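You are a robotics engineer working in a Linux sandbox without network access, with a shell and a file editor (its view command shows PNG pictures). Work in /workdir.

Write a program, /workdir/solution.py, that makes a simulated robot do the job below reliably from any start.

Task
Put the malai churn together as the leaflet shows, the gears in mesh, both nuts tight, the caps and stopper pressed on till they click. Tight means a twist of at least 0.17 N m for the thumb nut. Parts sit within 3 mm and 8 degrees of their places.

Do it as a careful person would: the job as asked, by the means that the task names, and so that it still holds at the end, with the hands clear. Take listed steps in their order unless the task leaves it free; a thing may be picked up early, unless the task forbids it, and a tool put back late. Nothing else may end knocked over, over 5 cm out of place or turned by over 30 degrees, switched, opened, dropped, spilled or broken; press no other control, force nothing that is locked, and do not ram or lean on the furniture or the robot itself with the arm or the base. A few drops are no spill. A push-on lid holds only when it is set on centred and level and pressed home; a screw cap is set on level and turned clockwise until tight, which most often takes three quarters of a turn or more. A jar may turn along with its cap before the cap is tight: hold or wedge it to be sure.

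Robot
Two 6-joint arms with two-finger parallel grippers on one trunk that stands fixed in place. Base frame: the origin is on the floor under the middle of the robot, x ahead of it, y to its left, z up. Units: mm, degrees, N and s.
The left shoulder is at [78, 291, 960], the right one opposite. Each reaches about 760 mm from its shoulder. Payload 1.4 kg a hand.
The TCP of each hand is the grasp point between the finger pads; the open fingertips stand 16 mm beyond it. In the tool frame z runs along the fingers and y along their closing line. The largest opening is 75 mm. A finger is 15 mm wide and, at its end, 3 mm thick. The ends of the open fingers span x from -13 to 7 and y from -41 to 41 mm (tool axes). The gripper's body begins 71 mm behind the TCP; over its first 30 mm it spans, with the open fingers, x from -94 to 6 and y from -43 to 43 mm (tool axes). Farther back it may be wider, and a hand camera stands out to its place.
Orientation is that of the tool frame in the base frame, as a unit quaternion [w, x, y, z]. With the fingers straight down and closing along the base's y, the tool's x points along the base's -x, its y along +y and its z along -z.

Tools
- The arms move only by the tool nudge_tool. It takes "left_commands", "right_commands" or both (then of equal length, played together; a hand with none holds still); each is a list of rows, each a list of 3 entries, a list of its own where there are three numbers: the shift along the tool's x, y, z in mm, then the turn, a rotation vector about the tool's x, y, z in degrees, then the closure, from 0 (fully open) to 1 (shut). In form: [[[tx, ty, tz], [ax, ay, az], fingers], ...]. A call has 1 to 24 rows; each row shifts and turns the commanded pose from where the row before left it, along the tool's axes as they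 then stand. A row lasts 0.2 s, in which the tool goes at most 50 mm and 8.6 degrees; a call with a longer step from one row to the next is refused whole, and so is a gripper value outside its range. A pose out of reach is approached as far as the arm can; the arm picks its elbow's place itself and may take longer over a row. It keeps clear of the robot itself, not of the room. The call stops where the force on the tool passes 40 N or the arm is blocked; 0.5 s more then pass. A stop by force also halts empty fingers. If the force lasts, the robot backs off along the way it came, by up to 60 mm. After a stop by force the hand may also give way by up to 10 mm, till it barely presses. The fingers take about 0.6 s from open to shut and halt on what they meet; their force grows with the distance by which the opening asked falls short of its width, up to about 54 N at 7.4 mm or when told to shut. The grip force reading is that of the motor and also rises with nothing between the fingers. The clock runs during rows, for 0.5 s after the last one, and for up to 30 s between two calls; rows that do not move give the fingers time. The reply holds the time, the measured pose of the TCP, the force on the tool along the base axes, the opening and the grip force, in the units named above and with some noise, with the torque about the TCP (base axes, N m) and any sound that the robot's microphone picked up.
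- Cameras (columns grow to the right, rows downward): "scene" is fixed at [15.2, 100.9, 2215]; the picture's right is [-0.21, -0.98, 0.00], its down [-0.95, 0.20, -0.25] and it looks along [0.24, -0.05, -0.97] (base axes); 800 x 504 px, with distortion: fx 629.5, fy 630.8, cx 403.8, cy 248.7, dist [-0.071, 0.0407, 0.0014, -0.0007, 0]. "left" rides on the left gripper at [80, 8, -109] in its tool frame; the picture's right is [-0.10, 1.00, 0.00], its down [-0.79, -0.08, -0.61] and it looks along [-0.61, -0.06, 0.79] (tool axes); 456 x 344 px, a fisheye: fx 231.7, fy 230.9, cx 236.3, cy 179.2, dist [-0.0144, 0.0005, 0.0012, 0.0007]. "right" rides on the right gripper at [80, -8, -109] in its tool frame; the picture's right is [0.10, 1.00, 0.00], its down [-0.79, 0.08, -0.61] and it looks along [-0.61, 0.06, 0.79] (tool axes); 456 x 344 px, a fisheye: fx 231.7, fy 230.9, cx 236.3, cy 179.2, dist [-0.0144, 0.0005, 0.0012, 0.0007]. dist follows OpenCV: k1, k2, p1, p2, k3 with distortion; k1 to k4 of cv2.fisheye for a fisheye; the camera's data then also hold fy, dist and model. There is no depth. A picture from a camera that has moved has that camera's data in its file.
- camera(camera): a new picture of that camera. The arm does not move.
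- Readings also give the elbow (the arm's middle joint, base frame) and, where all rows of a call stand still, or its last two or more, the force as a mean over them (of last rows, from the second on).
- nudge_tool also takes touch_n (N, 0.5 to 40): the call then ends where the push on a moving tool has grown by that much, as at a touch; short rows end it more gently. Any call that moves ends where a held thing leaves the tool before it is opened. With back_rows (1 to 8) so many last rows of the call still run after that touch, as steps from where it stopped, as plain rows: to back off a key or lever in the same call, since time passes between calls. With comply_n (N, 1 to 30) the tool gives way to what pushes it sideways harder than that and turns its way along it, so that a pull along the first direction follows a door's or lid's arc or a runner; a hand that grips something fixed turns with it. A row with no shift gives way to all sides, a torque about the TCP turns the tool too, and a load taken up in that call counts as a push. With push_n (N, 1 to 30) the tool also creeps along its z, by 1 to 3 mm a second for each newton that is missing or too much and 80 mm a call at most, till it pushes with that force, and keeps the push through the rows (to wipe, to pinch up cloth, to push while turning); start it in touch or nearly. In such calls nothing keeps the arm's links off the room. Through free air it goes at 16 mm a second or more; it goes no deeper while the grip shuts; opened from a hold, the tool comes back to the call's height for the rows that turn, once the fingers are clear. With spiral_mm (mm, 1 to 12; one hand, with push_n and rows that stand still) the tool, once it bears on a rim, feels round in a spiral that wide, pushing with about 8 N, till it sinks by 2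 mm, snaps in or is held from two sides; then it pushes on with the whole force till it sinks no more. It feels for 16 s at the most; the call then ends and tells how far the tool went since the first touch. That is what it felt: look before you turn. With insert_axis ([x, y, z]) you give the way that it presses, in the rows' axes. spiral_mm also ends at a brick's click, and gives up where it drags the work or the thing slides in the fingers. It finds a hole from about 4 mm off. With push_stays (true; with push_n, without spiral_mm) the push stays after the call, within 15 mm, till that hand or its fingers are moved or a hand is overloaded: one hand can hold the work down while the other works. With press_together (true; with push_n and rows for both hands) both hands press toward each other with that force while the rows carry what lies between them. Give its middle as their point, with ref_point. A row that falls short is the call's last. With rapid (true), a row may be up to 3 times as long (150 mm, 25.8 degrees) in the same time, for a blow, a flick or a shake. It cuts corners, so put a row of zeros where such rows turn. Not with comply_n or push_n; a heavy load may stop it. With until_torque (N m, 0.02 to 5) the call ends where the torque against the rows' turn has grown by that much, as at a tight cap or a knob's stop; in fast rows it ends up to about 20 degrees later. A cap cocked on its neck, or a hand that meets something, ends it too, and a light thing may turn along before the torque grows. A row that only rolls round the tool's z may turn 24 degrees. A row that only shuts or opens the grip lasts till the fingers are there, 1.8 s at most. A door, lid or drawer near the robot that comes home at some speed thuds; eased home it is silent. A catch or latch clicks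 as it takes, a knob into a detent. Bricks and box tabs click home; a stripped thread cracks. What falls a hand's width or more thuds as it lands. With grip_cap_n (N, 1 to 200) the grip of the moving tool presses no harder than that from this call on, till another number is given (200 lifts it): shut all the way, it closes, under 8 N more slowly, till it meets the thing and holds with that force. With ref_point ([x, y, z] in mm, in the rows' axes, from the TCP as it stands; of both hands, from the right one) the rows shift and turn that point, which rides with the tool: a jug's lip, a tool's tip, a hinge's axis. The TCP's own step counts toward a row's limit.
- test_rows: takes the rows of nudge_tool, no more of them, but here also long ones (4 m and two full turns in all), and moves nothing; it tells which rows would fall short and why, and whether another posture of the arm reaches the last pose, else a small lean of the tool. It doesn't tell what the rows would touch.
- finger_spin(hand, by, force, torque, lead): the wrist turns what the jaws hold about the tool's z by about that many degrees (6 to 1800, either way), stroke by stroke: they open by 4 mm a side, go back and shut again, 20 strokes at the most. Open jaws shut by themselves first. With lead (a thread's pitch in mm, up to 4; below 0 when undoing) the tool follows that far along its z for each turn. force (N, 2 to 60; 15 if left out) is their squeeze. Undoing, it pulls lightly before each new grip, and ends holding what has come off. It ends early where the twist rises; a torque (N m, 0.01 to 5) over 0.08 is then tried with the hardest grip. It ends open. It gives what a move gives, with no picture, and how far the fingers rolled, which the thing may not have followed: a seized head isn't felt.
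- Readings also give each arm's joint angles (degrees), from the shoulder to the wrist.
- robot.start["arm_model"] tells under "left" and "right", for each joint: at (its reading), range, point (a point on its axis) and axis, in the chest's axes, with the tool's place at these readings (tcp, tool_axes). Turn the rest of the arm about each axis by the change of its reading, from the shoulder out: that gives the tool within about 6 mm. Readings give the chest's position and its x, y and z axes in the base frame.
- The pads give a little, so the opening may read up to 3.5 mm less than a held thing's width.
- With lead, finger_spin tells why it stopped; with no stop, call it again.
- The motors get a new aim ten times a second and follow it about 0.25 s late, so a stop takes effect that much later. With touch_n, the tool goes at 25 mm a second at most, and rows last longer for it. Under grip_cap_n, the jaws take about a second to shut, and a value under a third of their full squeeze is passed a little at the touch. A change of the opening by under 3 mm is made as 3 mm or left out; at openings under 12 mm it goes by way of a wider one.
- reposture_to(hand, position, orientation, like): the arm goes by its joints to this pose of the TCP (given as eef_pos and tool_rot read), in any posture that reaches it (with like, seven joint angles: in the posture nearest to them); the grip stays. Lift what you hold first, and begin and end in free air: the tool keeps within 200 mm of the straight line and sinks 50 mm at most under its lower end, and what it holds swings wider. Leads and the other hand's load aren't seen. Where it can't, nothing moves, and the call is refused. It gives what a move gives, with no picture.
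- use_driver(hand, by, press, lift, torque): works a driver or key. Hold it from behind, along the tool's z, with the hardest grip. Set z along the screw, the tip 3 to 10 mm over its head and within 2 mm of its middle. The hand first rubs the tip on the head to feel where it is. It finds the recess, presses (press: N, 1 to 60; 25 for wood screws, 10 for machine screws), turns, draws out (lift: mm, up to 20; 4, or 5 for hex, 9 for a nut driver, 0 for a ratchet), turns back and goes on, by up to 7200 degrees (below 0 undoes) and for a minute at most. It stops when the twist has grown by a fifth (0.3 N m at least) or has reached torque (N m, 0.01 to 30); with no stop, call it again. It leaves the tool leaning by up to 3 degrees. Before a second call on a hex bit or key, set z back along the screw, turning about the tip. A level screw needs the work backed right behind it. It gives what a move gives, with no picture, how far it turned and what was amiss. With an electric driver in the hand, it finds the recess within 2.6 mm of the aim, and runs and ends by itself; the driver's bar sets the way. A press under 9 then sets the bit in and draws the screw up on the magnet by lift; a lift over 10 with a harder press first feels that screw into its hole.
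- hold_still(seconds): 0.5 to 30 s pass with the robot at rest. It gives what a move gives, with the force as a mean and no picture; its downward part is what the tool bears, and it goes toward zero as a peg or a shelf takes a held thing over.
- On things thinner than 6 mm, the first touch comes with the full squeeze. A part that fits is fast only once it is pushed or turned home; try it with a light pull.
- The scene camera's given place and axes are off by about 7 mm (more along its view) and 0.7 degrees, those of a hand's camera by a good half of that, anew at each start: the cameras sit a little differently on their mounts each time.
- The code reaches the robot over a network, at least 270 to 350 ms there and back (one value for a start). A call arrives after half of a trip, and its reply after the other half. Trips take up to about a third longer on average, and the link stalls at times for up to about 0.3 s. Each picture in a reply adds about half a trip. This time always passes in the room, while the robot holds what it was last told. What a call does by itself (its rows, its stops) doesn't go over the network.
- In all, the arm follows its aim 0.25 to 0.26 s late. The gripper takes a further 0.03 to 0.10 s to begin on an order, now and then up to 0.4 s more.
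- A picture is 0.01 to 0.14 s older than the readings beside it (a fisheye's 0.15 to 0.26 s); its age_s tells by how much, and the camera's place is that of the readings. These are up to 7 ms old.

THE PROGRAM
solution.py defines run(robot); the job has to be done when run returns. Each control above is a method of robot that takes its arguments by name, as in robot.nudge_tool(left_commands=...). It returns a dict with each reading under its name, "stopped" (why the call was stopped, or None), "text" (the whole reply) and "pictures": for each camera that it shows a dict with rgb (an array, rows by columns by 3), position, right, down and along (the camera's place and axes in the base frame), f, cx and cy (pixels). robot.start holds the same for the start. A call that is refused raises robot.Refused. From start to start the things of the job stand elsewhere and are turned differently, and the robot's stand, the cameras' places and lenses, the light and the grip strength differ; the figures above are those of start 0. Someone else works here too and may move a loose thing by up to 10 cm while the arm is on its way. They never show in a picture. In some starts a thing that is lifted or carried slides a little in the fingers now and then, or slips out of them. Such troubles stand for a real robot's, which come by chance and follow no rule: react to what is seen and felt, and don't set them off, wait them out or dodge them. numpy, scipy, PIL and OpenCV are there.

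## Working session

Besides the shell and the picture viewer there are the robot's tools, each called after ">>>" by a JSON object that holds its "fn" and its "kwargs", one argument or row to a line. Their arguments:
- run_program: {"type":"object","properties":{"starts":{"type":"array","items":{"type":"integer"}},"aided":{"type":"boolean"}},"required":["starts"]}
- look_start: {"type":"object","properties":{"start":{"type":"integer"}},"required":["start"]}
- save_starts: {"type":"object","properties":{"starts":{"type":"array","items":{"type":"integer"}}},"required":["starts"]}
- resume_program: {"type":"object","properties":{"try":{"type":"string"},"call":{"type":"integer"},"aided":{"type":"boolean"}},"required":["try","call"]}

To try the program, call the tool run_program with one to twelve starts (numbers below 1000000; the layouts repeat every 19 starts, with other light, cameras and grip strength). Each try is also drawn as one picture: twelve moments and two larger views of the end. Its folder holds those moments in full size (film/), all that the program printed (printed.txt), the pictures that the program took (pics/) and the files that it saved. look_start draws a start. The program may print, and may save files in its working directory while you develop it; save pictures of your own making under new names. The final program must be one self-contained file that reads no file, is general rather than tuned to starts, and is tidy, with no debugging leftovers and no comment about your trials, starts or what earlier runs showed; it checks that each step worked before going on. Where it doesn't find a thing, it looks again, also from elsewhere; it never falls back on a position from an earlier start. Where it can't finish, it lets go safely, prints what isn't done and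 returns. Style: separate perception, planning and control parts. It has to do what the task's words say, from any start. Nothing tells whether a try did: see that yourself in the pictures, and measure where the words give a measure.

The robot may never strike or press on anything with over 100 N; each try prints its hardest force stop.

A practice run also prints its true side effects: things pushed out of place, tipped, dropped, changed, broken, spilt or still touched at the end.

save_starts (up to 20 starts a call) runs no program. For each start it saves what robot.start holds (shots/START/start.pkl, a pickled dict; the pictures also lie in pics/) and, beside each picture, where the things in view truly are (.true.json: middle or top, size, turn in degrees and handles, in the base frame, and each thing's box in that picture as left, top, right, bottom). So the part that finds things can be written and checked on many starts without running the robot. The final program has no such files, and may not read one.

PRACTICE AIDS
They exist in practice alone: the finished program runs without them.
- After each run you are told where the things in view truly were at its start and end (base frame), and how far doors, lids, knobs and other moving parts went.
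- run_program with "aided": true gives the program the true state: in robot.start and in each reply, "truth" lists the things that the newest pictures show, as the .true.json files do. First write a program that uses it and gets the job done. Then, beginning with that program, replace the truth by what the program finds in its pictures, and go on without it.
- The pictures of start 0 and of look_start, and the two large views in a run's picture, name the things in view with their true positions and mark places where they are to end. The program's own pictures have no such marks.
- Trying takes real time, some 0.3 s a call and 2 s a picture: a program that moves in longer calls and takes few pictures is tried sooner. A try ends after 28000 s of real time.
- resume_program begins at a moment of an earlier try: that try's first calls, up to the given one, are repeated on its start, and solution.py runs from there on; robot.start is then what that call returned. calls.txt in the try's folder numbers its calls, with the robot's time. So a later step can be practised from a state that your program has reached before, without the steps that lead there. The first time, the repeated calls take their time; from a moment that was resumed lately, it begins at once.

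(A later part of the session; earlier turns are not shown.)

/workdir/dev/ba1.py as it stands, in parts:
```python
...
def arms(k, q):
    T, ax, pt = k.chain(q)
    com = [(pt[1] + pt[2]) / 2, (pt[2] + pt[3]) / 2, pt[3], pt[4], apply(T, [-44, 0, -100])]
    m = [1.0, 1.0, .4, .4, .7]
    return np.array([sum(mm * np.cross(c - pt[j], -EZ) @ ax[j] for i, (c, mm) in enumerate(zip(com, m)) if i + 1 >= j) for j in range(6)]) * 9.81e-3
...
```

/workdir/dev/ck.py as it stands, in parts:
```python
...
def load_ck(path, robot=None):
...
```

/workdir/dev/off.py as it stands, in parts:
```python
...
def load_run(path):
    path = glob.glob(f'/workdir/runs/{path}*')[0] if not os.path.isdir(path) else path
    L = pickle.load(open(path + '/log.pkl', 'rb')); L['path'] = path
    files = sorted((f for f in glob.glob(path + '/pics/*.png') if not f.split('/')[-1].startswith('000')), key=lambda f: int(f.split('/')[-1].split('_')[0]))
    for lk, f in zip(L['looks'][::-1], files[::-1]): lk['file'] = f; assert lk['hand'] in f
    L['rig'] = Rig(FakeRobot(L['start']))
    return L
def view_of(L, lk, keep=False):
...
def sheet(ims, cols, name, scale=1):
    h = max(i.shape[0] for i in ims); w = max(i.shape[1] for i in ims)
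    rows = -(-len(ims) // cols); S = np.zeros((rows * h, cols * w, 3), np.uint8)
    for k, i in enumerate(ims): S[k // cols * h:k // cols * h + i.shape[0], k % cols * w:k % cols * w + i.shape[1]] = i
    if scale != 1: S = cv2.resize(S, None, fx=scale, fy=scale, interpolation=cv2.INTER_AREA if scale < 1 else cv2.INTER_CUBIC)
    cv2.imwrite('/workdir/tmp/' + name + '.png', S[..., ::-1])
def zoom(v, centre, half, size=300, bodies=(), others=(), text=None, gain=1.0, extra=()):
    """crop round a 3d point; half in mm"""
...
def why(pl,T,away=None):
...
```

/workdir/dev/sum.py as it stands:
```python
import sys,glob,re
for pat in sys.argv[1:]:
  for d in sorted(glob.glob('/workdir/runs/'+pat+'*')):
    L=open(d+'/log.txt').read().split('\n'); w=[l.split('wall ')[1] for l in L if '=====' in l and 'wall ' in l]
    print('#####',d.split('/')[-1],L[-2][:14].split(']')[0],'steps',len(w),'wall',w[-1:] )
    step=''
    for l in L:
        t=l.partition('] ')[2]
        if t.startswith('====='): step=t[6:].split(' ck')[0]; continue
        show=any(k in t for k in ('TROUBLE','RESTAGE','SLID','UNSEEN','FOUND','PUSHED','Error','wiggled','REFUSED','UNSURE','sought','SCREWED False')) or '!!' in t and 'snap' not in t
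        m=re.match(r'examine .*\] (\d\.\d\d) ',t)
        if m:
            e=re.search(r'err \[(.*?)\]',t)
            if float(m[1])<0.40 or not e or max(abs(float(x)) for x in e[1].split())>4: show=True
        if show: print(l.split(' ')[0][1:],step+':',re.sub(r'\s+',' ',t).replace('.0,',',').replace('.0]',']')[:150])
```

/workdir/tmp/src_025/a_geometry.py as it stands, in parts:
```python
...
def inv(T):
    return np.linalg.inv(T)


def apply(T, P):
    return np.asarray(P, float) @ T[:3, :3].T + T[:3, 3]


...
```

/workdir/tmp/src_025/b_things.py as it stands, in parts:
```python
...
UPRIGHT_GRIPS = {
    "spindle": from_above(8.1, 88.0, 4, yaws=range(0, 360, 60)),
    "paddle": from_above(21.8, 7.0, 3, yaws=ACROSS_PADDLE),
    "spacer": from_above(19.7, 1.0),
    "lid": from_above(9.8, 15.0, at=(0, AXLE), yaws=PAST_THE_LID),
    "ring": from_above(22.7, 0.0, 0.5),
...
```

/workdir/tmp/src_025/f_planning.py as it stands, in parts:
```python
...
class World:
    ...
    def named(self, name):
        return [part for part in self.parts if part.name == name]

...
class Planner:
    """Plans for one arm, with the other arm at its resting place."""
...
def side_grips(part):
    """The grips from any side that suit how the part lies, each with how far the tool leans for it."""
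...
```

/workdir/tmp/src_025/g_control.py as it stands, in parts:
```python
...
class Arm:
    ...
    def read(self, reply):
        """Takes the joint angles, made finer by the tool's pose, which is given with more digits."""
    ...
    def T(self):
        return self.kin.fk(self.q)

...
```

>>> {"fn": "run_program", "kwargs": {
  "starts": [0,2,4,5,6,7,11,12,13,14,16,18],
  "aided": true
}}

```text
start 0: the program ran to its end; ended at 1954 s after 998 calls; force stops 0; side effects: none; picture: runs/025_start0/film.png
truly, at the start (base frame, mm): churn pot middle [466.0, 73.0, 792.0], turned 178.0 degrees; churn spindle middle [370.0, 305.0, 810.0], turned -98.0 degrees; churn paddle middle [317.0, 383.0, 751.0], turned -140.0 degrees; churn paddle middle [323.0, 510.0, 751.0], turned -102.0 degrees; paddle spacer middle [464.0, 241.0, 754.0], turned 150.0 degrees; churn lid middle [554.0, 442.0, 769.0], turned 140.0 degrees; brass bush middle [470.0, -218.0, 757.0], turned -141.0 degrees; small gear middle [319.0, -231.0, 755.0], turned 2.0 degrees; thrust ring middle [517.0, -281.0, 752.0], turned -73.0 degrees; crank gear middle [481.0, -139.0, 771.0], turned -35.0 degrees; axle cap middle [412.0, -178.0, 757.0], turned 89.0 degrees; spindle cap middle [311.0, -189.0, 747.0], turned 47.0 degrees; filler stopper middle [580.0, -266.0, 758.0], turned -159.0 degrees; thumb nut middle [396.0, -268.0, 757.0], turned -164.0 degrees; thumb nut middle [604.0, -131.0, 757.0], turned -16.0 degrees; paddle board middle [470.0, 361.0, 754.0], turned -98.0 degrees
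truly, at the end (base frame, mm): churn pot middle [360.0, 7.0, 792.0], turned 130.0 degrees; churn spindle middle [360.0, 7.0, 806.0], turned -107.0 degrees; churn lid middle [359.0, 7.0, 844.0], turned 130.0 degrees; brass bush middle [359.0, 6.0, 832.0], turned -117.0 degrees; small gear middle [360.0, 7.0, 848.0], turned -49.0 degrees; thrust ring middle [326.0, -22.0, 838.0], turned -36.0 degrees; crank gear middle [325.0, -22.0, 861.0], turned 130.0 degrees; axle cap middle [325.0, -22.0, 861.0], turned 116.0 degrees; spindle cap middle [360.0, 7.0, 865.0], turned -11.0 degrees; filler stopper middle [387.0, 30.0, 833.0], turned -118.0 degrees; thumb nut middle [406.0, -49.0, 838.0], turned 138.0 degrees; thumb nut middle [313.0, 63.0, 838.0], turned 15.0 degrees; paddle board middle [472.0, 360.0, 754.0], turned -98.0 degrees; gear board middle [467.0, -210.0, 745.0], turned -90.0 degrees
The churn is put together.

start 2: the program ran to its end; ended at 2184 s after 1148 calls; force stops 0; side effects: none; picture: runs/025_start2/film.png
truly, at the start (base frame, mm): churn pot middle [310.0, 119.0, 792.0], turned 151.0 degrees; churn spindle middle [278.0, 287.0, 810.0], turned -86.0 degrees; churn paddle middle [216.0, 385.0, 758.0], turned -13.0 degrees; churn paddle middle [427.0, 275.0, 759.0], turned 173.0 degrees; paddle spacer middle [219.0, 444.0, 754.0], turned 66.0 degrees; churn lid middle [513.0, 422.0, 767.0], turned 58.0 degrees; brass bush middle [344.0, -254.0, 757.0], turned -35.0 degrees; small gear middle [216.0, -140.0, 754.0], turned 50.0 degrees; thrust ring middle [509.0, -127.0, 750.0], turned 179.0 degrees; crank gear middle [412.0, -156.0, 771.0], turned 46.0 degrees; axle cap middle [316.0, -147.0, 757.0], turned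 103.0 degrees; spindle cap middle [531.0, -262.0, 747.0], turned 85.0 degrees; filler stopper middle [271.0, -270.0, 758.0], turned 66.0 degrees; thumb nut middle [502.0, -225.0, 757.0], turned -1.0 degrees; thumb nut middle [459.0, -293.0, 757.0], turned 103.0 degrees; gear board middle [367.0, -210.0, 745.0], turned -90.0 degrees
truly, at the end (base frame, mm): churn pot middle [327.0, -5.0, 792.0], turned 148.0 degrees; churn spindle middle [326.0, -5.0, 806.0], turned -104.0 degrees; churn lid middle [326.0, -5.0, 844.0], turned -32.0 degrees; brass bush middle [326.0, -4.0, 832.0], turned -11.0 degrees; small gear middle [327.0, -4.0, 848.0], turned 79.0 degrees; crank gear middle [349.0, 33.0, 861.0], turned -32.0 degrees; axle cap middle [349.0, 33.0, 861.0], turned 131.0 degrees; spindle cap middle [326.0, -4.0, 865.0], turned 30.0 degrees; filler stopper middle [307.0, -35.0, 833.0], turned 79.0 degrees; thumb nut middle [265.0, 34.0, 838.0], turned 20.0 degrees; thumb nut middle [388.0, -44.0, 838.0], turned 136.0 degrees; paddle board middle [363.0, 363.0, 754.0], turned -86.0 degrees; gear board middle [367.0, -210.0, 745.0], turned -90.0 degrees
The churn is put together.

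start 4: the program ran to its end; ended at 1776 s after 914 calls; force stops 0; side effects: none; picture: runs/025_start4/film.png
truly, at the start (base frame, mm): churn pot middle [396.0, 43.0, 792.0], turned -43.0 degrees; churn spindle middle [337.0, 266.0, 810.0], turned -90.0 degrees; churn paddle middle [262.0, 431.0, 751.0], turned 116.0 degrees; churn paddle middle [347.0, 431.0, 759.0], turned 88.0 degrees; paddle spacer middle [422.0, 455.0, 754.0], turned 98.0 degrees; churn lid middle [494.0, 337.0, 769.0], turned -90.0 degrees; brass bush middle [405.0, -334.0, 757.0], turned 164.0 degrees; small gear middle [410.0, -198.0, 759.0], turned 94.0 degrees; thrust ring middle [474.0, -279.0, 752.0], turned 29.0 degrees; crank gear middle [549.0, -227.0, 771.0], turned -113.0 degrees; axle cap middle [263.0, -317.0, 747.0], turned -82.0 degrees; spindle cap middle [382.0, -257.0, 757.0], turned -89.0 degrees; filler stopper middle [322.0, -334.0, 758.0], turned -152.0 degrees; thumb nut middle [313.0, -215.0, 757.0], turned 119.0 degrees; thumb nut middle [419.0, -291.0, 757.0], turned -160.0 degrees; gear board middle [422.0, -244.0, 745.0], turned -89.0 degrees
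truly, at the end (base frame, mm): churn pot middle [315.0, 7.0, 792.0], turned -44.0 degrees; churn spindle middle [314.0, 6.0, 806.0], turned -106.0 degrees; churn lid middle [314.0, 6.0, 844.0], turned 136.0 degrees; brass bush middle [314.0, 7.0, 832.0], turned -154.0 degrees; small gear middle [315.0, 7.0, 848.0], turned 136.0 degrees; thrust ring middle [284.0, -25.0, 838.0], turned 56.0 degrees; crank gear middle [284.0, -26.0, 861.0], turned 137.0 degrees; axle cap middle [284.0, -26.0, 861.0], turned 7.0 degrees; spindle cap middle [314.0, 6.0, 865.0], turned -49.0 degrees; filler stopper middle [339.0, 32.0, 833.0], turned -106.0 degrees; thumb nut middle [262.0, 57.0, 838.0], turned 151.0 degrees; thumb nut middle [367.0, -44.0, 838.0], turned -129.0 degrees; paddle board middle [426.0, 337.0, 754.0], turned -90.0 degrees; gear board middle [422.0, -244.0, 745.0], turned -89.0 degrees
The churn is put together.

start 5: the program ran to its end; ended at 2030 s after 1039 calls; force stops 0; side effects: none; picture: runs/025_start5/film.png
truly, at the start (base frame, mm): churn pot middle [430.0, 27.0, 792.0], turned 164.0 degrees; churn spindle middle [346.0, 256.0, 810.0], turned -88.0 degrees; churn paddle middle [320.0, 395.0, 759.0], turned 85.0 degrees; churn paddle middle [547.0, 405.0, 759.0], turned -143.0 degrees; paddle spacer middle [259.0, 240.0, 744.0], turned -162.0 degrees; churn lid middle [528.0, 243.0, 769.0], turned 92.0 degrees; brass bush middle [257.0, -195.0, 751.0], turned -84.0 degrees; small gear middle [258.0, -293.0, 755.0], turned 67.0 degrees; thrust ring middle [436.0, -252.0, 752.0], turned -113.0 degrees; crank gear middle [467.0, -204.0, 771.0], turned 168.0 degrees; axle cap middle [365.0, -222.0, 757.0], turned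 -72.0 degrees; spindle cap middle [308.0, -215.0, 757.0], turned -140.0 degrees; filler stopper middle [312.0, -317.0, 758.0], turned -13.0 degrees; thumb nut middle [445.0, -333.0, 757.0], turned -75.0 degrees; thumb nut middle [559.0, -315.0, 752.0], turned -91.0 degrees; gear board middle [408.0, -243.0, 745.0], turned -92.0 degrees
truly, at the end (base frame, mm): churn pot middle [317.0, -9.0, 792.0], turned 135.0 degrees; churn lid middle [318.0, -10.0, 844.0], turned -45.0 degrees; brass bush middle [317.0, -9.0, 832.0], turned -91.0 degrees; small gear middle [317.0, -9.0, 848.0], turned 67.0 degrees; crank gear middle [349.0, 22.0, 861.0], turned -45.0 degrees; axle cap middle [349.0, 22.0, 861.0], turned -46.0 degrees; spindle cap middle [317.0, -9.0, 865.0], turned -103.0 degrees; filler stopper middle [292.0, -35.0, 833.0], turned 34.0 degrees; thumb nut middle [265.0, 43.0, 838.0], turned -24.0 degrees; thumb nut middle [369.0, -60.0, 838.0], turned 43.0 degrees; paddle board middle [434.0, 329.0, 754.0], turned -88.0 degrees; gear board middle [408.0, -243.0, 745.0], turned -92.0 degrees
The churn is put together.

start 6: the program ran to its end; ended at 2159 s after 1152 calls; force stops 0; side effects: none; picture: runs/025_start6/film.png
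truly, at the start (base frame, mm): churn pot middle [398.0, 57.0, 792.0], turned -7.0 degrees; churn spindle middle [323.0, 270.0, 810.0], turned -98.0 degrees; churn paddle middle [293.0, 471.0, 758.0], turned -11.0 degrees; churn paddle middle [278.0, 393.0, 749.0], turned -103.0 degrees; paddle spacer middle [249.0, 247.0, 744.0], turned 96.0 degrees; churn lid middle [455.0, 418.0, 769.0], turned 163.0 degrees; brass bush middle [264.0, -157.0, 757.0], turned 60.0 degrees; small gear middle [397.0, -185.0, 759.0], turned -24.0 degrees; thrust ring middle [372.0, -182.0, 752.0], turned 98.0 degrees; crank gear middle [467.0, -177.0, 771.0], turned 89.0 degrees; axle cap middle [352.0, -245.0, 757.0], turned -28.0 degrees; spindle cap middle [353.0, -285.0, 757.0], turned -77.0 degrees; filler stopper middle [260.0, -297.0, 751.0], turned -29.0 degrees; thumb nut middle [469.0, -297.0, 757.0], turned 40.0 degrees; thumb nut middle [321.0, -188.0, 757.0], turned 174.0 degrees; gear board middle [406.0, -211.0, 745.0], turned -86.0 degrees
truly, at the end (base frame, mm): churn pot middle [312.0, 2.0, 792.0], turned -38.0 degrees; churn spindle middle [312.0, 2.0, 806.0], turned -107.0 degrees; churn lid middle [311.0, 2.0, 844.0], turned 141.0 degrees; brass bush middle [311.0, 2.0, 832.0], turned 58.0 degrees; small gear middle [311.0, 2.0, 848.0], turned 5.0 degrees; thrust ring middle [284.0, -32.0, 838.0], turned 149.0 degrees; crank gear middle [284.0, -32.0, 861.0], turned 141.0 degrees; axle cap middle [284.0, -32.0, 861.0], turned 12.0 degrees; spindle cap middle [311.0, 2.0, 865.0], turned -28.0 degrees; filler stopper middle [334.0, 31.0, 833.0], turned 142.0 degrees; thumb nut middle [255.0, 48.0, 838.0], turned 76.0 degrees; thumb nut middle [370.0, -43.0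, 838.0], turned 173.0 degrees; paddle board middle [422.0, 327.0, 754.0], turned -98.0 degrees; gear board middle [406.0, -211.0, 745.0], turned -86.0 degrees
The churn is put together.

start 7: the program ran to its end; ended at 2517 s after 1314 calls; force stops 0; side effects: none; picture: runs/025_start7/film.png
truly, at the start (base frame, mm): churn pot middle [456.0, -51.0, 792.0], turned 19.0 degrees; churn spindle middle [305.0, 169.0, 810.0], turned -92.0 degrees; churn paddle middle [280.0, 241.0, 759.0], turned -26.0 degrees; churn paddle middle [456.0, 123.0, 759.0], turned -166.0 degrees; paddle spacer middle [361.0, 198.0, 754.0], turned 69.0 degrees; churn lid middle [543.0, 294.0, 768.0], turned -21.0 degrees; brass bush middle [343.0, -412.0, 757.0], turned -159.0 degrees; small gear middle [264.0, -391.0, 749.0], turned 28.0 degrees; thrust ring middle [407.0, -424.0, 752.0], turned 144.0 degrees; crank gear middle [341.0, -274.0, 771.0], turned -171.0 degrees; axle cap middle [444.0, -344.0, 757.0], turned 15.0 degrees; spindle cap middle [374.0, -364.0, 757.0], turned 121.0 degrees; filler stopper middle [437.0, -287.0, 758.0], turned 91.0 degrees; thumb nut middle [543.0, -269.0, 757.0], turned 95.0 degrees; thumb nut middle [508.0, -316.0, 757.0], turned -77.0 degrees; gear board middle [441.0, -339.0, 745.0], turned -92.0 degrees
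truly, at the end (base frame, mm): churn pot middle [311.0, -2.0, 792.0], turned -35.0 degrees; churn spindle middle [311.0, -2.0, 806.0], turned -88.0 degrees; churn lid middle [311.0, -3.0, 844.0], turned -35.0 degrees; brass bush middle [311.0, -2.0, 832.0], turned -88.0 degrees; small gear middle [311.0, -2.0, 848.0], turned 150.0 degrees; crank gear middle [336.0, 34.0, 861.0], turned -35.0 degrees; axle cap middle [336.0, 34.0, 861.0], turned 72.0 degrees; spindle cap middle [311.0, -2.0, 865.0], turned -179.0 degrees; filler stopper middle [291.0, -32.0, 833.0], turned 149.0 degrees; thumb nut middle [251.0, 40.0, 838.0], turned 94.0 degrees; thumb nut middle [371.0, -43.0, 838.0], turned -47.0 degrees; paddle board middle [397.0, 235.0, 754.0], turned -92.0 degrees; gear board middle [441.0, -339.0, 745.0], turned -92.0 degrees
The churn is put together.

start 11: the program ran to its end; ended at 2030 s after 1061 calls; force stops 0; side effects: none; picture: runs/025_start11/film.png
truly, at the start (base frame, mm): churn pot middle [479.0, 50.0, 792.0], turned 143.0 degrees; churn spindle middle [439.0, 337.0, 810.0], turned -83.0 degrees; churn paddle middle [369.0, 268.0, 751.0], turned 62.0 degrees; churn paddle middle [446.0, 476.0, 759.0], turned 152.0 degrees; paddle spacer middle [616.0, 334.0, 754.0], turned -153.0 degrees; churn lid middle [606.0, 448.0, 769.0], turned -172.0 degrees; brass bush middle [506.0, -133.0, 757.0], turned 21.0 degrees; small gear middle [431.0, -230.0, 759.0], turned -69.0 degrees; thrust ring middle [417.0, -205.0, 752.0], turned -91.0 degrees; crank gear middle [588.0, -163.0, 771.0], turned -91.0 degrees; axle cap middle [648.0, -209.0, 757.0], turned 45.0 degrees; spindle cap middle [510.0, -208.0, 757.0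], turned 7.0 degrees; filler stopper middle [398.0, -153.0, 758.0], turned -176.0 degrees; thumb nut middle [633.0, -297.0, 757.0], turned -59.0 degrees; thumb nut middle [462.0, -289.0, 757.0], turned 2.0 degrees; gear board middle [517.0, -217.0, 745.0], turned -91.0 degrees
truly, at the end (base frame, mm): churn pot middle [411.0, 0.0, 792.0], turned 145.0 degrees; churn spindle middle [412.0, 1.0, 806.0], turned -100.0 degrees; churn lid middle [411.0, -1.0, 844.0], turned 145.0 degrees; brass bush middle [412.0, 0.0, 832.0], turned 45.0 degrees; small gear middle [412.0, 0.0, 848.0], turned -99.0 degrees; thrust ring middle [386.0, -36.0, 838.0], turned -7.0 degrees; crank gear middle [386.0, -36.0, 861.0], turned 144.0 degrees; axle cap middle [386.0, -37.0, 861.0], turned 84.0 degrees; spindle cap middle [412.0, 1.0, 865.0], turned 28.0 degrees; filler stopper middle [432.0, 29.0, 833.0], turned -164.0 degrees; thumb nut middle [471.0, -42.0, 838.0], turned -40.0 degrees; thumb nut middle [352.0, 42.0, 838.0], turned 42.0 degrees; paddle board middle [520.0, 417.0, 754.0], turned -83.0 degrees; gear board middle [517.0, -217.0, 745.0], turned -91.0 degrees
The churn is put together.

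start 12: the program ran to its end; ended at 919 s after 462 calls; force stops 0; side effects: none; picture: runs/025_start12/film.png
truly, at the start (base frame, mm): churn pot middle [363.0, 14.0, 792.0], turned -145.0 degrees; churn spindle middle [249.0, 200.0, 810.0], turned -92.0 degrees; churn paddle middle [211.0, 266.0, 759.0], turned -144.0 degrees; churn paddle middle [302.0, 308.0, 759.0], turned -92.0 degrees; paddle spacer middle [269.0, 415.0, 744.0], turned 89.0 degrees; churn lid middle [493.0, 318.0, 767.0], turned -134.0 degrees; brass bush middle [397.0, -363.0, 757.0], turned -119.0 degrees; small gear middle [455.0, -311.0, 759.0], turned 29.0 degrees; thrust ring middle [213.0, -369.0, 742.0], turned -158.0 degrees; crank gear middle [490.0, -229.0, 771.0], turned 30.0 degrees; axle cap middle [399.0, -307.0, 757.0], turned 101.0 degrees; spindle cap middle [235.0, -281.0, 757.0], turned 116.0 degrees; filler stopper middle [344.0, -286.0, 758.0], turned 66.0 degrees; thumb nut middle [278.0, -312.0, 757.0], turned 175.0 degrees; thumb nut middle [493.0, -369.0, 757.0], turned -46.0 degrees; gear board middle [366.0, -303.0, 745.0], turned -91.0 degrees
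truly, at the end (base frame, mm): churn pot middle [281.0, -29.0, 792.0], turned -94.0 degrees; churn spindle middle [281.0, -29.0, 806.0], turned -154.0 degrees; churn paddle middle [281.0, -29.0, 805.0], turned 141.0 degrees; churn lid middle [281.0, -28.0, 844.0], turned -95.0 degrees; brass bush middle [397.0, -363.0, 757.0], turned -119.0 degrees; small gear middle [455.0, -311.0, 759.0], turned 29.0 degrees; thrust ring middle [213.0, -369.0, 742.0], turned -158.0 degrees; crank gear middle [490.0, -229.0, 771.0], turned 30.0 degrees; axle cap middle [399.0, -307.0, 757.0], turned 101.0 degrees; spindle cap middle [235.0, -281.0, 757.0], turned 116.0 degrees; filler stopper middle [344.0, -286.0, 758.0], turned 66.0 degrees; thumb nut middle [278.0, -312.0, 757.0], turned 175.0 degrees; thumb nut middle [493.0, -369.0, 757.0], turned -46.0 degrees; gear board middle [366.0, -303.0, 745.0], turned -91.0 degrees; paddle board middle [341.0, 267.0, 754.0], turned -92.0 degrees
ENOUGH 462

start 13: the program ran to its end; ended at 2314 s after 1169 calls; force stops 0; side effects: none; picture: runs/025_start13/film.png
truly, at the start (base frame, mm): churn pot middle [490.0, 30.0, 792.0], turned -22.0 degrees; churn spindle middle [398.0, 278.0, 810.0], turned -98.0 degrees; churn paddle middle [389.0, 436.0, 759.0], turned 41.0 degrees; churn paddle middle [460.0, 355.0, 759.0], turned -98.0 degrees; paddle spacer middle [497.0, 232.0, 754.0], turned -30.0 degrees; churn lid middle [580.0, 430.0, 769.0], turned -103.0 degrees; brass bush middle [541.0, -198.0, 757.0], turned -61.0 degrees; small gear middle [459.0, -326.0, 759.0], turned 176.0 degrees; thrust ring middle [475.0, -239.0, 752.0], turned -123.0 degrees; crank gear middle [635.0, -189.0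, 771.0], turned -63.0 degrees; axle cap middle [377.0, -276.0, 747.0], turned -111.0 degrees; spindle cap middle [472.0, -191.0, 757.0], turned -90.0 degrees; filler stopper middle [561.0, -272.0, 758.0], turned 171.0 degrees; thumb nut middle [408.0, -232.0, 757.0], turned -14.0 degrees; thumb nut middle [658.0, -329.0, 757.0], turned 34.0 degrees; paddle board middle [496.0, 336.0, 754.0], turned -98.0 degrees
truly, at the end (base frame, mm): churn pot middle [402.0, -12.0, 792.0], turned -51.0 degrees; churn spindle middle [401.0, -12.0, 806.0], turned -106.0 degrees; churn lid middle [401.0, -12.0, 844.0], turned 129.0 degrees; brass bush middle [401.0, -13.0, 832.0], turned -31.0 degrees; small gear middle [401.0, -13.0, 848.0], turned 136.0 degrees; thrust ring middle [367.0, -40.0, 838.0], turned -99.0 degrees; crank gear middle [367.0, -40.0, 861.0], turned 127.0 degrees; axle cap middle [367.0, -40.0, 861.0], turned 124.0 degrees; spindle cap middle [401.0, -12.0, 865.0], turned -63.0 degrees; filler stopper middle [429.0, 10.0, 833.0], turned -148.0 degrees; thumb nut middle [356.0, 46.0, 838.0], turned 0.0 degrees; thumb nut middle [447.0, -69.0, 838.0], turned 60.0 degrees; paddle board middle [496.0, 336.0, 754.0], turned -98.0 degrees; gear board middle [541.0, -245.0, 745.0], turned -87.0 degrees
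The churn is put together.

start 14: the program ran to its end; ended at 1876 s after 963 calls; force stops 0; side effects: none; picture: runs/025_start14/film.png
truly, at the start (base frame, mm): churn pot middle [463.0, 107.0, 792.0], turned -148.0 degrees; churn spindle middle [398.0, 322.0, 810.0], turned -87.0 degrees; churn paddle middle [335.0, 429.0, 758.0], turned 137.0 degrees; churn paddle middle [357.0, 269.0, 759.0], turned -2.0 degrees; paddle spacer middle [512.0, 286.0, 754.0], turned -54.0 degrees; churn lid middle [610.0, 431.0, 769.0], turned 6.0 degrees; brass bush middle [423.0, -179.0, 757.0], turned -15.0 degrees; small gear middle [542.0, -262.0, 759.0], turned -14.0 degrees; thrust ring middle [452.0, -304.0, 752.0], turned 111.0 degrees; crank gear middle [318.0, -188.0, 768.0], turned 5.0 degrees; axle cap middle [572.0, -137.0, 757.0], turned 151.0 degrees; spindle cap middle [527.0, -130.0, 757.0], turned -68.0 degrees; filler stopper middle [467.0, -193.0, 758.0], turned 59.0 degrees; thumb nut middle [432.0, -247.0, 757.0], turned -177.0 degrees; thumb nut middle [588.0, -217.0, 757.0], turned -54.0 degrees; gear board middle [469.0, -216.0, 745.0], turned -94.0 degrees
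truly, at the end (base frame, mm): churn pot middle [359.0, 7.0, 792.0], turned 135.0 degrees; churn spindle middle [358.0, 7.0, 806.0], turned -105.0 degrees; churn lid middle [358.0, 7.0, 844.0], turned -45.0 degrees; brass bush middle [358.0, 6.0, 832.0], turned 24.0 degrees; small gear middle [358.0, 6.0, 848.0], turned -45.0 degrees; thrust ring middle [389.0, 37.0, 838.0], turned 158.0 degrees; crank gear middle [390.0, 38.0, 861.0], turned -45.0 degrees; axle cap middle [389.0, 37.0, 861.0], turned 179.0 degrees; spindle cap middle [358.0, 6.0, 865.0], turned -37.0 degrees; filler stopper middle [332.0, -19.0, 833.0], turned 93.0 degrees; thumb nut middle [308.0, 59.0, 838.0], turned -147.0 degrees; thumb nut middle [410.0, -45.0, 838.0], turned -42.0 degrees; gear board middle [469.0, -216.0, 745.0], turned -94.0 degrees; paddle board middle [483.0, 397.0, 754.0], turned -87.0 degrees
The churn is put together.

start 16: the program ran to its end; ended at 1897 s after 959 calls; force stops 0; side effects: none; picture: runs/025_start16/film.png
truly, at the start (base frame, mm): churn pot middle [474.0, 25.0, 792.0], turned 17.0 degrees; churn spindle middle [377.0, 250.0, 810.0], turned -90.0 degrees; churn paddle middle [510.0, 174.0, 756.0], turned -108.0 degrees; churn paddle middle [329.0, 307.0, 759.0], turned -18.0 degrees; paddle spacer middle [344.0, 464.0, 744.0], turned 44.0 degrees; churn lid middle [548.0, 401.0, 769.0], turned -103.0 degrees; brass bush middle [447.0, -234.0, 757.0], turned -116.0 degrees; small gear middle [600.0, -204.0, 759.0], turned 65.0 degrees; thrust ring middle [532.0, -227.0, 752.0], turned -134.0 degrees; crank gear middle [309.0, -294.0, 767.0], turned -168.0 degrees; axle cap middle [554.0, -308.0, 757.0], turned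 31.0 degrees; spindle cap middle [449.0, -316.0, 757.0], turned 81.0 degrees; filler stopper middle [495.0, -286.0, 758.0], turned -137.0 degrees; thumb nut middle [401.0, -304.0, 757.0], turned 67.0 degrees; thumb nut middle [593.0, -267.0, 757.0], turned -107.0 degrees; gear board middle [469.0, -295.0, 745.0], turned -90.0 degrees
truly, at the end (base frame, mm): churn pot middle [356.0, 0.0, 792.0], turned -34.0 degrees; churn spindle middle [356.0, 1.0, 806.0], turned -96.0 degrees; churn lid middle [355.0, 0.0, 844.0], turned 146.0 degrees; brass bush middle [355.0, 1.0, 832.0], turned -91.0 degrees; small gear middle [356.0, 1.0, 848.0], turned 84.0 degrees; thrust ring middle [331.0, -36.0, 838.0], turned -112.0 degrees; crank gear middle [330.0, -37.0, 861.0], turned 146.0 degrees; axle cap middle [330.0, -36.0, 861.0], turned 66.0 degrees; spindle cap middle [356.0, 1.0, 865.0], turned 135.0 degrees; filler stopper middle [375.0, 30.0, 833.0], turned -95.0 degrees; thumb nut middle [417.0, -40.0, 838.0], turned 95.0 degrees; thumb nut middle [295.0, 41.0, 838.0], turned -67.0 degrees; paddle board middle [467.0, 320.0, 754.0], turned -90.0 degrees; gear board middle [469.0, -295.0, 745.0], turned -90.0 degrees
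The churn is put together.

start 18: the program ran to its end; ended at 1107 s after 536 calls; force stops 0; side effects: none; picture: runs/025_start18/film.png
truly, at the start (base frame, mm): churn pot middle [329.0, -29.0, 792.0], turned -48.0 degrees; churn spindle middle [267.0, 169.0, 810.0], turned -89.0 degrees; churn paddle middle [355.0, 346.0, 759.0], turned -16.0 degrees; churn paddle middle [193.0, 159.0, 751.0], turned 113.0 degrees; paddle spacer middle [523.0, 152.0, 744.0], turned 177.0 degrees; churn lid middle [412.0, 201.0, 769.0], turned 98.0 degrees; brass bush middle [271.0, -226.0, 757.0], turned -85.0 degrees; small gear middle [508.0, -236.0, 759.0], turned -118.0 degrees; thrust ring middle [234.0, -285.0, 751.0], turned 97.0 degrees; crank gear middle [506.0, -338.0, 771.0], turned 62.0 degrees; axle cap middle [422.0, -260.0, 757.0], turned 158.0 degrees; spindle cap middle [246.0, -343.0, 757.0], turned -171.0 degrees; filler stopper middle [297.0, -395.0, 758.0], turned 134.0 degrees; thumb nut middle [335.0, -341.0, 757.0], turned 176.0 degrees; thumb nut middle [286.0, -349.0, 757.0], turned 78.0 degrees; gear board middle [378.0, -298.0, 745.0], turned -85.0 degrees
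truly, at the end (base frame, mm): churn pot middle [330.0, -29.0, 792.0], turned -49.0 degrees; churn spindle middle [330.0, -30.0, 806.0], turned -114.0 degrees; churn paddle middle [330.0, -29.0, 805.0], turned -174.0 degrees; churn lid middle [330.0, -29.0, 844.0], turned 131.0 degrees; brass bush middle [271.0, -226.0, 757.0], turned -85.0 degrees; small gear middle [508.0, -236.0, 759.0], turned -118.0 degrees; thrust ring middle [402.0, -370.0, 761.0], turned 71.0 degrees; crank gear middle [506.0, -338.0, 771.0], turned 62.0 degrees; axle cap middle [422.0, -260.0, 757.0], turned 158.0 degrees; spindle cap middle [246.0, -343.0, 757.0], turned -171.0 degrees; filler stopper middle [297.0, -395.0, 758.0], turned 134.0 degrees; thumb nut middle [335.0, -341.0, 757.0], turned 176.0 degrees; thumb nut middle [286.0, -349.0, 757.0], turned 78.0 degrees; churn leaflet middle [690.0, -50.0, 873.0], turned -89.0 degrees; gear board middle [378.0, -298.0, 745.0], turned -85.0 degrees; paddle board middle [355.0, 241.0, 754.0], turned -89.0 degrees
ENOUGH 536
```

```bash
cd /workdir; for s in 12 18; do echo "--- $s"; sed -n '/===== ring/,$p' runs/025_start$s/log.txt | grep -v "trim\|regained" | cut -c1-210 | head -60; grep "examine ring\|examine stopper" runs/025_start$s/log.txt | head -3 | cut -c1-220; done
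```

```text
--- 12
[422 60s] ===== ring ck_422 rss 300 wall 1211
[422 68s] TROUBLE there is no way to take the ring to its place ck_422 rss 300
[437 69s] examine ring [ 211.8  -368.69] 0.71 ('ring', 'tilt 0', True, 'TRUE [213.0, -369.0, 742.0] yaw -158 tilt 0 err [-0.5 -0.4 -0.1]') [176, 177, 151]
[437 78s] TROUBLE there is no way to take the ring to its place ck_437 rss 315
[449 79s] examine ring [ 211.47 -368.29] 0.65 ('ring', 'tilt 0', True, 'TRUE [213.0, -369.0, 742.0] yaw -158 tilt 0 err [-0.5 -0.8  0.1]') [177, 177, 150]
[449 88s] TROUBLE there is no way to take the ring to its place ck_449 rss 320
[462 90s] examine ring [ 212.25 -368.44] 0.75 ('ring', 'tilt 0', True, 'TRUE [213.0, -369.0, 742.0] yaw -158 tilt 0 err [-0.7 -0.6 -0.1]') [177, 178, 150]
[462 98s] TROUBLE there is no way to take the ring to its place ck_462 rss 330
[141 37s] examine stopper [ 344.95 -285.91] 0.51 ('stopper', 'tilt 0', True, 'TRUE [344.0, -286.0, 758.0] yaw 66 tilt 0 err [ 0.4  0.3 -0.4]') [154, 154, 155]
[148 39s] examine ring [ 214.25 -366.7 ] 0.71 ('ring', 'tilt 0', True, 'TRUE [213.0, -369.0, 742.0] yaw -158 tilt 0 err [-0.5 -0.8 -0. ]') [177, 178, 150]
[437 69s] examine ring [ 211.8  -368.69] 0.71 ('ring', 'tilt 0', True, 'TRUE [213.0, -369.0, 742.0] yaw -158 tilt 0 err [-0.5 -0.4 -0.1]') [176, 177, 151]
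--- 18
[334 52s] ===== ring ck_334 rss 284 wall 997
[334 57s] RESTAGE ring tilt 56 -> 90 score 10.5 [ 406.88 -375.68  761.35] cost 3.5 graze 1.5
[339 57s] confirm ring borne 0.67 alike 0.79 [-1.45  0.29 -0.1   0.16  0.57  0.32] TRUE [234.0, -285.0, 751.0] yaw 97 tilt 55 err [-2.1 -0.9 -0.6]
[340 57s]  at [-1.86  0.35  4.44 -0.27  0.39 -0.05] lean 25 right [  3.  37. 122.  49.  88.  -1.]
[348 57s]  closed [-7.29  0.28  0.51 -0.35  2.38  0.04] 21.6 22.7
[349 57s]  taken 0.36 [-1.2  -0.23 -0.63 -0.03  0.87 -0.29] off grip [-7.45 -0.23 -1.96 -0.21 -1.01 -0.47] TRUE [232.0, -284.0, 750.0] yaw 97 tilt 49 err [-0.5 -1.5 -0.6]
[352 57s]  held 0.48 [0.07 0.14 0.03 0.08 0.54 0.49] TRUE [405.0, -374.0, 793.0] yaw 71 tilt 86 err [ 1.2 -1.   0.2]
[354 57s]  put high -0.1 [-2.12  0.14 -0.09  0.05  0.27  0.01] lean 9 [-1.1 -0.9  5.6]
[363 59s] examine ring [ 403.29 -374.94] 0.45 ('ring', 'tilt 89', False, 'TRUE [402.0, -370.0, 761.0] yaw 71 tilt 90 err [ 0.5 -1.1 -0.2]') [150, 151, 151]
[363 60s] RESTAGE ring tilt 89 -> 145 score 10.0 [ 404.8  -373.87  759.76] cost 1.0 graze 0.0
[366 60s] confirm ring borne 0.55 alike 0.07 [-0.56  0.14 -0.03  0.19  0.57  0.86] TRUE [402.0, -370.0, 761.0] yaw 71 tilt 90 err [-0.  -1.  -0.2]
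[366 60s] TROUBLE the ring is not where it was ck_366 rss 284
[381 62s] examine ring [235.77 116.3 ] 0.19 ('ring', 'tilt 0', True, 'TRUE [402.0, -370.0, 761.0] yaw 71 tilt 90 err [-174.4  491.9  -19. ]') [175, 215, 151]
[389 64s] examine ring [ 177.5 -397.5] 0.25 ('stopper', 'tilt 0', True, 'TRUE [297.0, -395.0, 758.0] yaw 134 tilt 0 err [-132.7    5.2  -10.1]') [151, 216, 216]
[397 64s] CHECK ring 3 0.14 0.13 [0.1 0. ] [-1.83 -3.09  1.54 -1.78 -0.86  0.03] TRUE [402.0, -370.0, 761.0] yaw 71 tilt 90 err [-105.1  312.1   78.9]
[434 65s] examine ring [ 622.5 -632.5] 0.00 None []
[441 67s] examine ring [588.25   9.67] 0.26 ('ring', 'tilt 0', True, 'TRUE [402.0, -370.0, 761.0] yaw 71 tilt 90 err [196.8 374.5 -19. ]') [178, 178, 177]
[447 69s] examine ring [593.33  47.78] 0.41 ('stopper', 'tilt 68', False, 'TRUE [297.0, -395.0, 758.0] yaw 134 tilt 0 err [305.8 443.4  -5.7]') [216, 216, 216]
[453 70s] examine ring [593.41  70.42] 0.43 ('stopper', 'tilt 0', True, 'TRUE [297.0, -395.0, 758.0] yaw 134 tilt 0 err [306.8 457.7 -10.1]') [217, 217, 217]
[461 72s] examine ring [ 405. -375.] 0.44 ('ring', 'tilt 90', False, 'TRUE [402.0, -370.0, 761.0] yaw 71 tilt 90 err [-0.3 -0.9  0.3]') [150, 151, 151]
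[461 73s] RESTAGE ring tilt 90 -> 155 score 12.1 [ 405.42 -374.27  758.4 ] cost 2.0 graze 0.0
[464 73s] confirm ring borne 0.72 alike 0.12 [-1.87  0.48 -0.03 -0.31 -0.86  1.06] TRUE [402.0, -370.0, 761.0] yaw 71 tilt 90 err [-2.1 -0.4  0.3]
[464 73s] TROUBLE the ring is not where it was ck_464 rss 340
[476 75s] examine ring [ 177.5 -397.5] 0.25 ('stopper', 'tilt 0', True, 'TRUE [297.0, -395.0, 758.0] yaw 134 tilt 0 err [-134.4    7.5  -10.2]') [217, 216, 151]
[483 77s] examine ring [ 175.79 -436.49] 0.23 ('stopper', 'tilt 74', False, 'TRUE [297.0, -395.0, 758.0] yaw 134 tilt 0 err [-134.6  -45.8   -6.6]') [151, 215, 177]
[492 77s] CHECK ring 3 0.15 0.14 [ 0.07 -0.  ] [-2.95 -2.97  1.94  1.63 -0.85 -0.02] TRUE [402.0, -370.0, 761.0] yaw 71 tilt 90 err [-105.1  312.1   78.9]
[536 80s] examine ring [592.97  84.45] 0.41 ('ring', 'tilt 81', False, 'TRUE [402.0, -370.0, 761.0] yaw 71 tilt 90 err [190.  461.8  -8.5]') [215, 217, 217]
[536 91s] TROUBLE there is no way to take the ring to its place ck_536 rss 343
[140 39s] examine stopper [ 296.39 -399.19] 0.64 ('stopper', 'tilt 0', True, 'TRUE [297.0, -395.0, 758.0] yaw 134 tilt 0 err [-0.4 -1.  -0.2]') [156, 156, 155]
[149 42s] examine ring [ 235.02 -286.3 ] 0.71 ('ring', 'tilt 56', False, 'TRUE [234.0, -285.0, 751.0] yaw 97 tilt 55 err [-0.6 -1.1 -0.5]') [150, 176, 152]
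[363 59s] examine ring [ 403.29 -374.94] 0.45 ('ring', 'tilt 89', False, 'TRUE [402.0, -370.0, 761.0] yaw 71 tilt 90 err [ 0.5 -1.1 -0.2]') [150, 151, 151]
```

```bash
cd /workdir; cat dev/h2.py; cat > dev/r4.py <<'EOF'
exec(open('/workdir/dev/off.py').read())
import collections
job=load_ck('/workdir/runs/025_start12/ck_437.pkl'); W=job.world; p=W.named('ring')[0]; arm=job.rig.arms[1]
b=W.boards[1]; print('ring in board',apply(inv(b.T),p.middle),'front',W.front,'foot',arm.kin.foot)
pl=Planner(W,arm,22.7+12,[p])
print(collections.Counter(why(pl,p.T@g.T) for g in UPRIGHT_GRIPS['ring']))
gs=list(side_grips(p)); print(len(gs),collections.Counter(why(pl,p.T@g.T) for g,_ in gs))
L=load_run('025_start12'); ims=[]
for lk in L['looks']:
    if 422<lk['call']<=437: v=view_of(L,lk); ims.append(zoom(v,p.middle,60,300,[p],text=str(lk['call']),gain=1.3))
ims=ims[:3]
L=load_run('025_start18')
for lk in L['looks']:
    if lk['call'] in (339,366,464): v=view_of(L,lk); ims.append(zoom(v,np.array([234,-285,751.]) if lk['call']==339 else np.array([403,-374,761.]),30,300,text=str(lk['call']),gain=1.0))
sheet(ims,3,'a')
EOF
python3 dev/r4.py
```

```text
exec(open('/workdir/dev/off.py').read())
L=load_run(sys.argv[1]); a,b=int(sys.argv[2]),int(sys.argv[3]); half=float(sys.argv[4]) if len(sys.argv)>4 else 55
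ims=[]
for lk in L['looks']:
    if a<=lk['call']<=b and lk['by'] not in ('look_at','survey'):
        v=view_of(L,lk); T=v.tool
        bodies=[Body(lk['held'][0],SOLIDS[lk['held'][0]],T@lk['held'][1])] if lk['held'] and len(sys.argv)>5 else []
        ims.append(zoom(v,apply(T,[0,0,16]),half,330,bodies,text=f"{lk['call']} {lk['by']}",gain=1.3))
sheet(ims[:16],4,'a')
print(L['calls'][lk['call']-1][2].get('truth')[0])
ring in board [-152.5   -67.76    1.91] front 175.0 foot [  60.  -300.   919.1]
Counter({'at slab': 50, 'at ik far': 32, 'at ik j3': 18, 'at board': 14, 'at ik j6': 5, 'at nut': 1})
306 Counter({'at slab': 126, 'at ik far': 103, 'at ik j3': 39, 'at board': 20, 'at ik j6': 14, 'at nut': 3, 'at spindle cap': 1})
```

View /workdir/tmp/a.png

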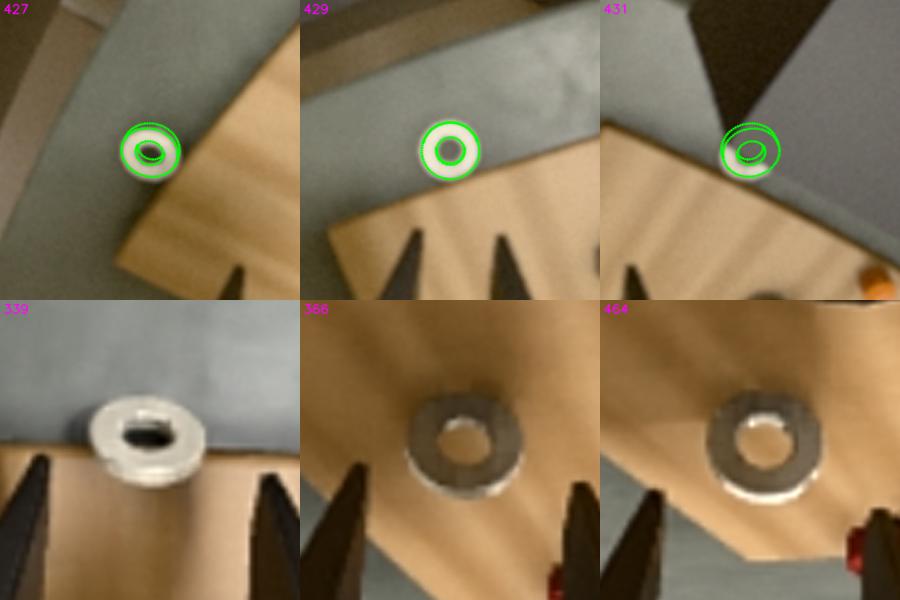

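```bash
cd /workdir; grep -l "load_ck" dev/*.py | tr '\n' ' '; cat dev/r2.py | head -20; cat dev/none.py; python3 dev/sum.py 025 | grep -v "pot sought" | grep -i "start\|TROUBLE\|UNSEEN\|SLID\|wiggled\|FOUND\|UNSURE\|REFUSED" | cut -c1-130 | head -90
```

```text
dev/ck.py dev/p8.py dev/p9.py dev/r1.py dev/r4.py dev/s2.py dev/s4.py dev/s5.py dev/u2.py dev/u3.py dev/u4.py dev/u5.py dev/u6.py dev/v2.py exec(open('/workdir/dev/r1.py').read().split("if __name__")[0])
for path in sorted(glob.glob('/workdir/runs/01[23]_*'))[int(sys.argv[1])::2]:
    L=dataset(path.split('/')[-1])[0]; W,vs,sc=scene(L); W0,_=load_world(L['n'])
    print('--- layout',L['n'])
    def show(S,name):
        out=[]
        for p,c in S:
            d=[(np.linalg.norm(p[:2]-t['centre'][:2]),AB[t['name']]) for t in L['parts']]; d,n=min(d)
            out.append('%.2f %s'%(c,('*' if n==name else n)+'(%d)'%d if d<35 else '?[%d,%d]'%tuple(p[:2])))
        return out
    for name in KINDS:
        out=show(sightings(vs,W,name),name); k=sum(pl.name==name for pl in LEAFLET_STEPS)
        if not all('*' in o for o in out[:k]) or len(out)<k or float(out[k-1][:4])<0.25: print('  %-12s'%name,' | '.join(out[:5]))
        W.parts+=[b for b in W0.parts if b.name==name]
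    allp=W.parts
    for name in ('axle cap','stopper','ring'):
        W.parts=[b for b in allp if b.name!=name]
        print('  odd %-8s'%name,' | '.join(show(sightings(vs,W),name)[:4]))

##### 025_start0 [997 85s steps 14 wall ['3397']
297 paddle:  SLID 0.39 0.62 [-0.15 0.73 -1.27 0.67 4.05 2.4 ]
435 bush:  wiggled to 6.1 of 3.7 [-3.4 -3.5 3.8]
678 nut: TROUBLE the nut is not where it was ck_678 rss 289
721 nut: TROUBLE the right arm fell short: out of reach ck_721 rss 312
##### 025_start11 [1060 89s steps 14 wall ['3460']
400 bush:  wiggled to 6.0 of 3.7 [-4.9 -3. 3.3]
##### 025_start12 [462 98s steps 6 wall ['1211']
343 lid: TROUBLE the left arm fell short: stopped in row 6 (left hand): the held thing left the tool; the commanded pose is now th
422 ring: TROUBLE there is no way to take the ring to its place ck_422 rss 300
437 ring: TROUBLE there is no way to take the ring to its place ck_437 rss 315
449 ring: TROUBLE there is no way to take the ring to its place ck_449 rss 320
462 ring: TROUBLE there is no way to take the ring to its place ck_462 rss 330
##### 025_start13 [1168 102s steps 14 wall ['3750']
307 lid: TROUBLE the lid is not where it was ck_307 rss 283
445 bush:  wiggled to 7.2 of 3.7 [-6.2 -4.5 2.7]
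1125 axle cap:  SLID 0.02 0.74 [-0.23 0.01 4.32 0.24 -1.34 -0.08]
##### 025_start14 [962 84s steps 14 wall ['3253']
##### 025_start16 [958 88s steps 14 wall ['3186']
249 spacer: PLACED spacer UNSURE TRUE [356, 2, 793] yaw -131 tilt 3 err [0.7 0.5 0.2]
361 lid:  POT UNSEEN 0.23
365 lid:  POT UNSEEN 0.24
454 bush:  wiggled to 6.1 of 3.7 [-5.6 -3. 4.5]
842 crank:  SLID 0.35 0.61 [ 0.53 0.13 1.29 0.49 -0.45 -1.33]
##### 025_start18 [536 91s steps 6 wall ['997']
366 ring: TROUBLE the ring is not where it was ck_366 rss 284
464 ring: TROUBLE the ring is not where it was ck_464 rss 340
536 ring: TROUBLE there is no way to take the ring to its place ck_536 rss 343
##### 025_start2 [1147 101s steps 14 wall ['3614']
491 bush:  wiggled to -0.6 of 3.7 [-3.3 -3.3 7.9]
492 bush:  wiggled to -0.5 of 3.7 [-2.8 -1.3 8. ]
518 bush:  wiggled to -0.6 of 3.7 [-4.5 -5. 8.3]
519 bush:  wiggled to -0.8 of 3.7 [-3.6 -3.5 7.2]
548 bush:  wiggled to 5.0 of 3.7 [-1.1 -1.4 3.6]
791 nut:  wiggled to 7.0 of 4.3 [-4.9 -2.6 3.3]
799 nut: TROUBLE the right arm fell short: out of reach ck_799 rss 285
##### 025_start4 [913 77s steps 14 wall ['3155']
311 lid:  SLID 0.55 0.70 [-0.2 0.11 -0.13 0.25 0.25 0.1 ]
##### 025_start5 [1038 96s steps 14 wall ['3361']
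368 bush:  SLID 0.14 0.43 [ -0.71 -0.11 -7.51 3.9 -11.42 0.77]
394 bush:  SLID 0.09 0.48 [ -0.14 1.21 -10.62 1.59 0.27 0.01]
450 bush:  wiggled to 6.7 of 3.7 [-1.8 -0.7 7.9]
##### 025_start6 [1151 113s steps 14 wall ['3651']
467 bush:  wiggled to 5.9 of 3.7 [-3.6 -5.7 4.1]
545 stopper: TROUBLE the right arm fell short: out of reach ck_545 rss 282
829 nut:  wiggled to 0.2 of 4.3 [-5.4 -4.4 5.5]
830 nut:  wiggled to 0.0 of 4.3 [-3.6 -2.8 6.7]
1019 crank:  SLID 0.36 0.56 [-1.06 -0.85 -1.09 -2.51 0.51 2.13]
##### 025_start7 [1313 103s steps 14 wall ['4421']
325 lid:  wiggled to 4.6 of 5.0 [-2.1 3.6 4.1]
326 lid:  wiggled to 4.7 of 5.0 [-3.5 4.4 3.5]
351 lid:  wiggled to 4.0 of 5.0 [-1.8 2.9 4.8]
352 lid:  wiggled to 4.0 of 5.0 [-3.7 3. 5.5]
368 lid:  wiggled to 3.7 of 5.0 [-2.5 4.1 4.8]
369 lid:  wiggled to 3.9 of 5.0 [-2.7 3.4 5.3]
371 lid: TROUBLE the lid does not go into its place ck_371 rss 284
519 bush:  wiggled to 1.6 of 3.7 [-4. -3. 7.2]
520 bush:  wiggled to 7.2 of 3.7 [-3.4 -2. 4.3]
773 nut:  wiggled to 5.9 of 4.3 [-1.2 -2.3 6.2]
1044 gear:  wiggled to -0.6 of 5.0 [-3.4 -3.3 7.5]
1045 gear:  wiggled to -0.6 of 5.0 [-2.6 -2.1 7.3]
1062 gear:  wiggled to -1.0 of 5.0 [-3.4 -2.9 6.1]
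1063 gear:  wiggled to -0.9 of 5.0 [-2.3 -2.1 6.7]
1089 gear:  wiggled to -0.7 of 5.0 [-4.2 -3.4 7.9]
1090 gear:  wiggled to -0.8 of 5.0 [-4.8 -3.3 6.7]
1092 gear: TROUBLE the gear does not go into its place ck_1092 rss 284
1140 gear:  wiggled to -0.6 of 5.0 [-2.7 -3.1 7. ]
1141 gear:  wiggled to -0.6 of 5.0 [-2.6 -2.5 7. ]
1157 gear:  wiggled to 0.1 of 5.0 [-3. -2.2 8.5]
1158 gear:  wiggled to 0.2 of 5.0 [-3.3 -2.7 8. ]
1180 gear:  wiggled to -0.2 of 5.0 [-1.6 -3. 6.4]
1181 gear:  wiggled to -0.1 of 5.0 [-3.4 -3.7 6.6]
1183 gear: TROUBLE the gear does not go into its place ck_1183 rss 284
1236 gear:  wiggled to -0.5 of 5.0 [-1.1 -0.7 6.9]
1237 gear:  wiggled to 12.4 of 5.0 [-0.5 -0.2 2.8]
1268 spindle cap:  wiggled to 7.3 of 5.0 [-1.5 -1.9 4.3]
```

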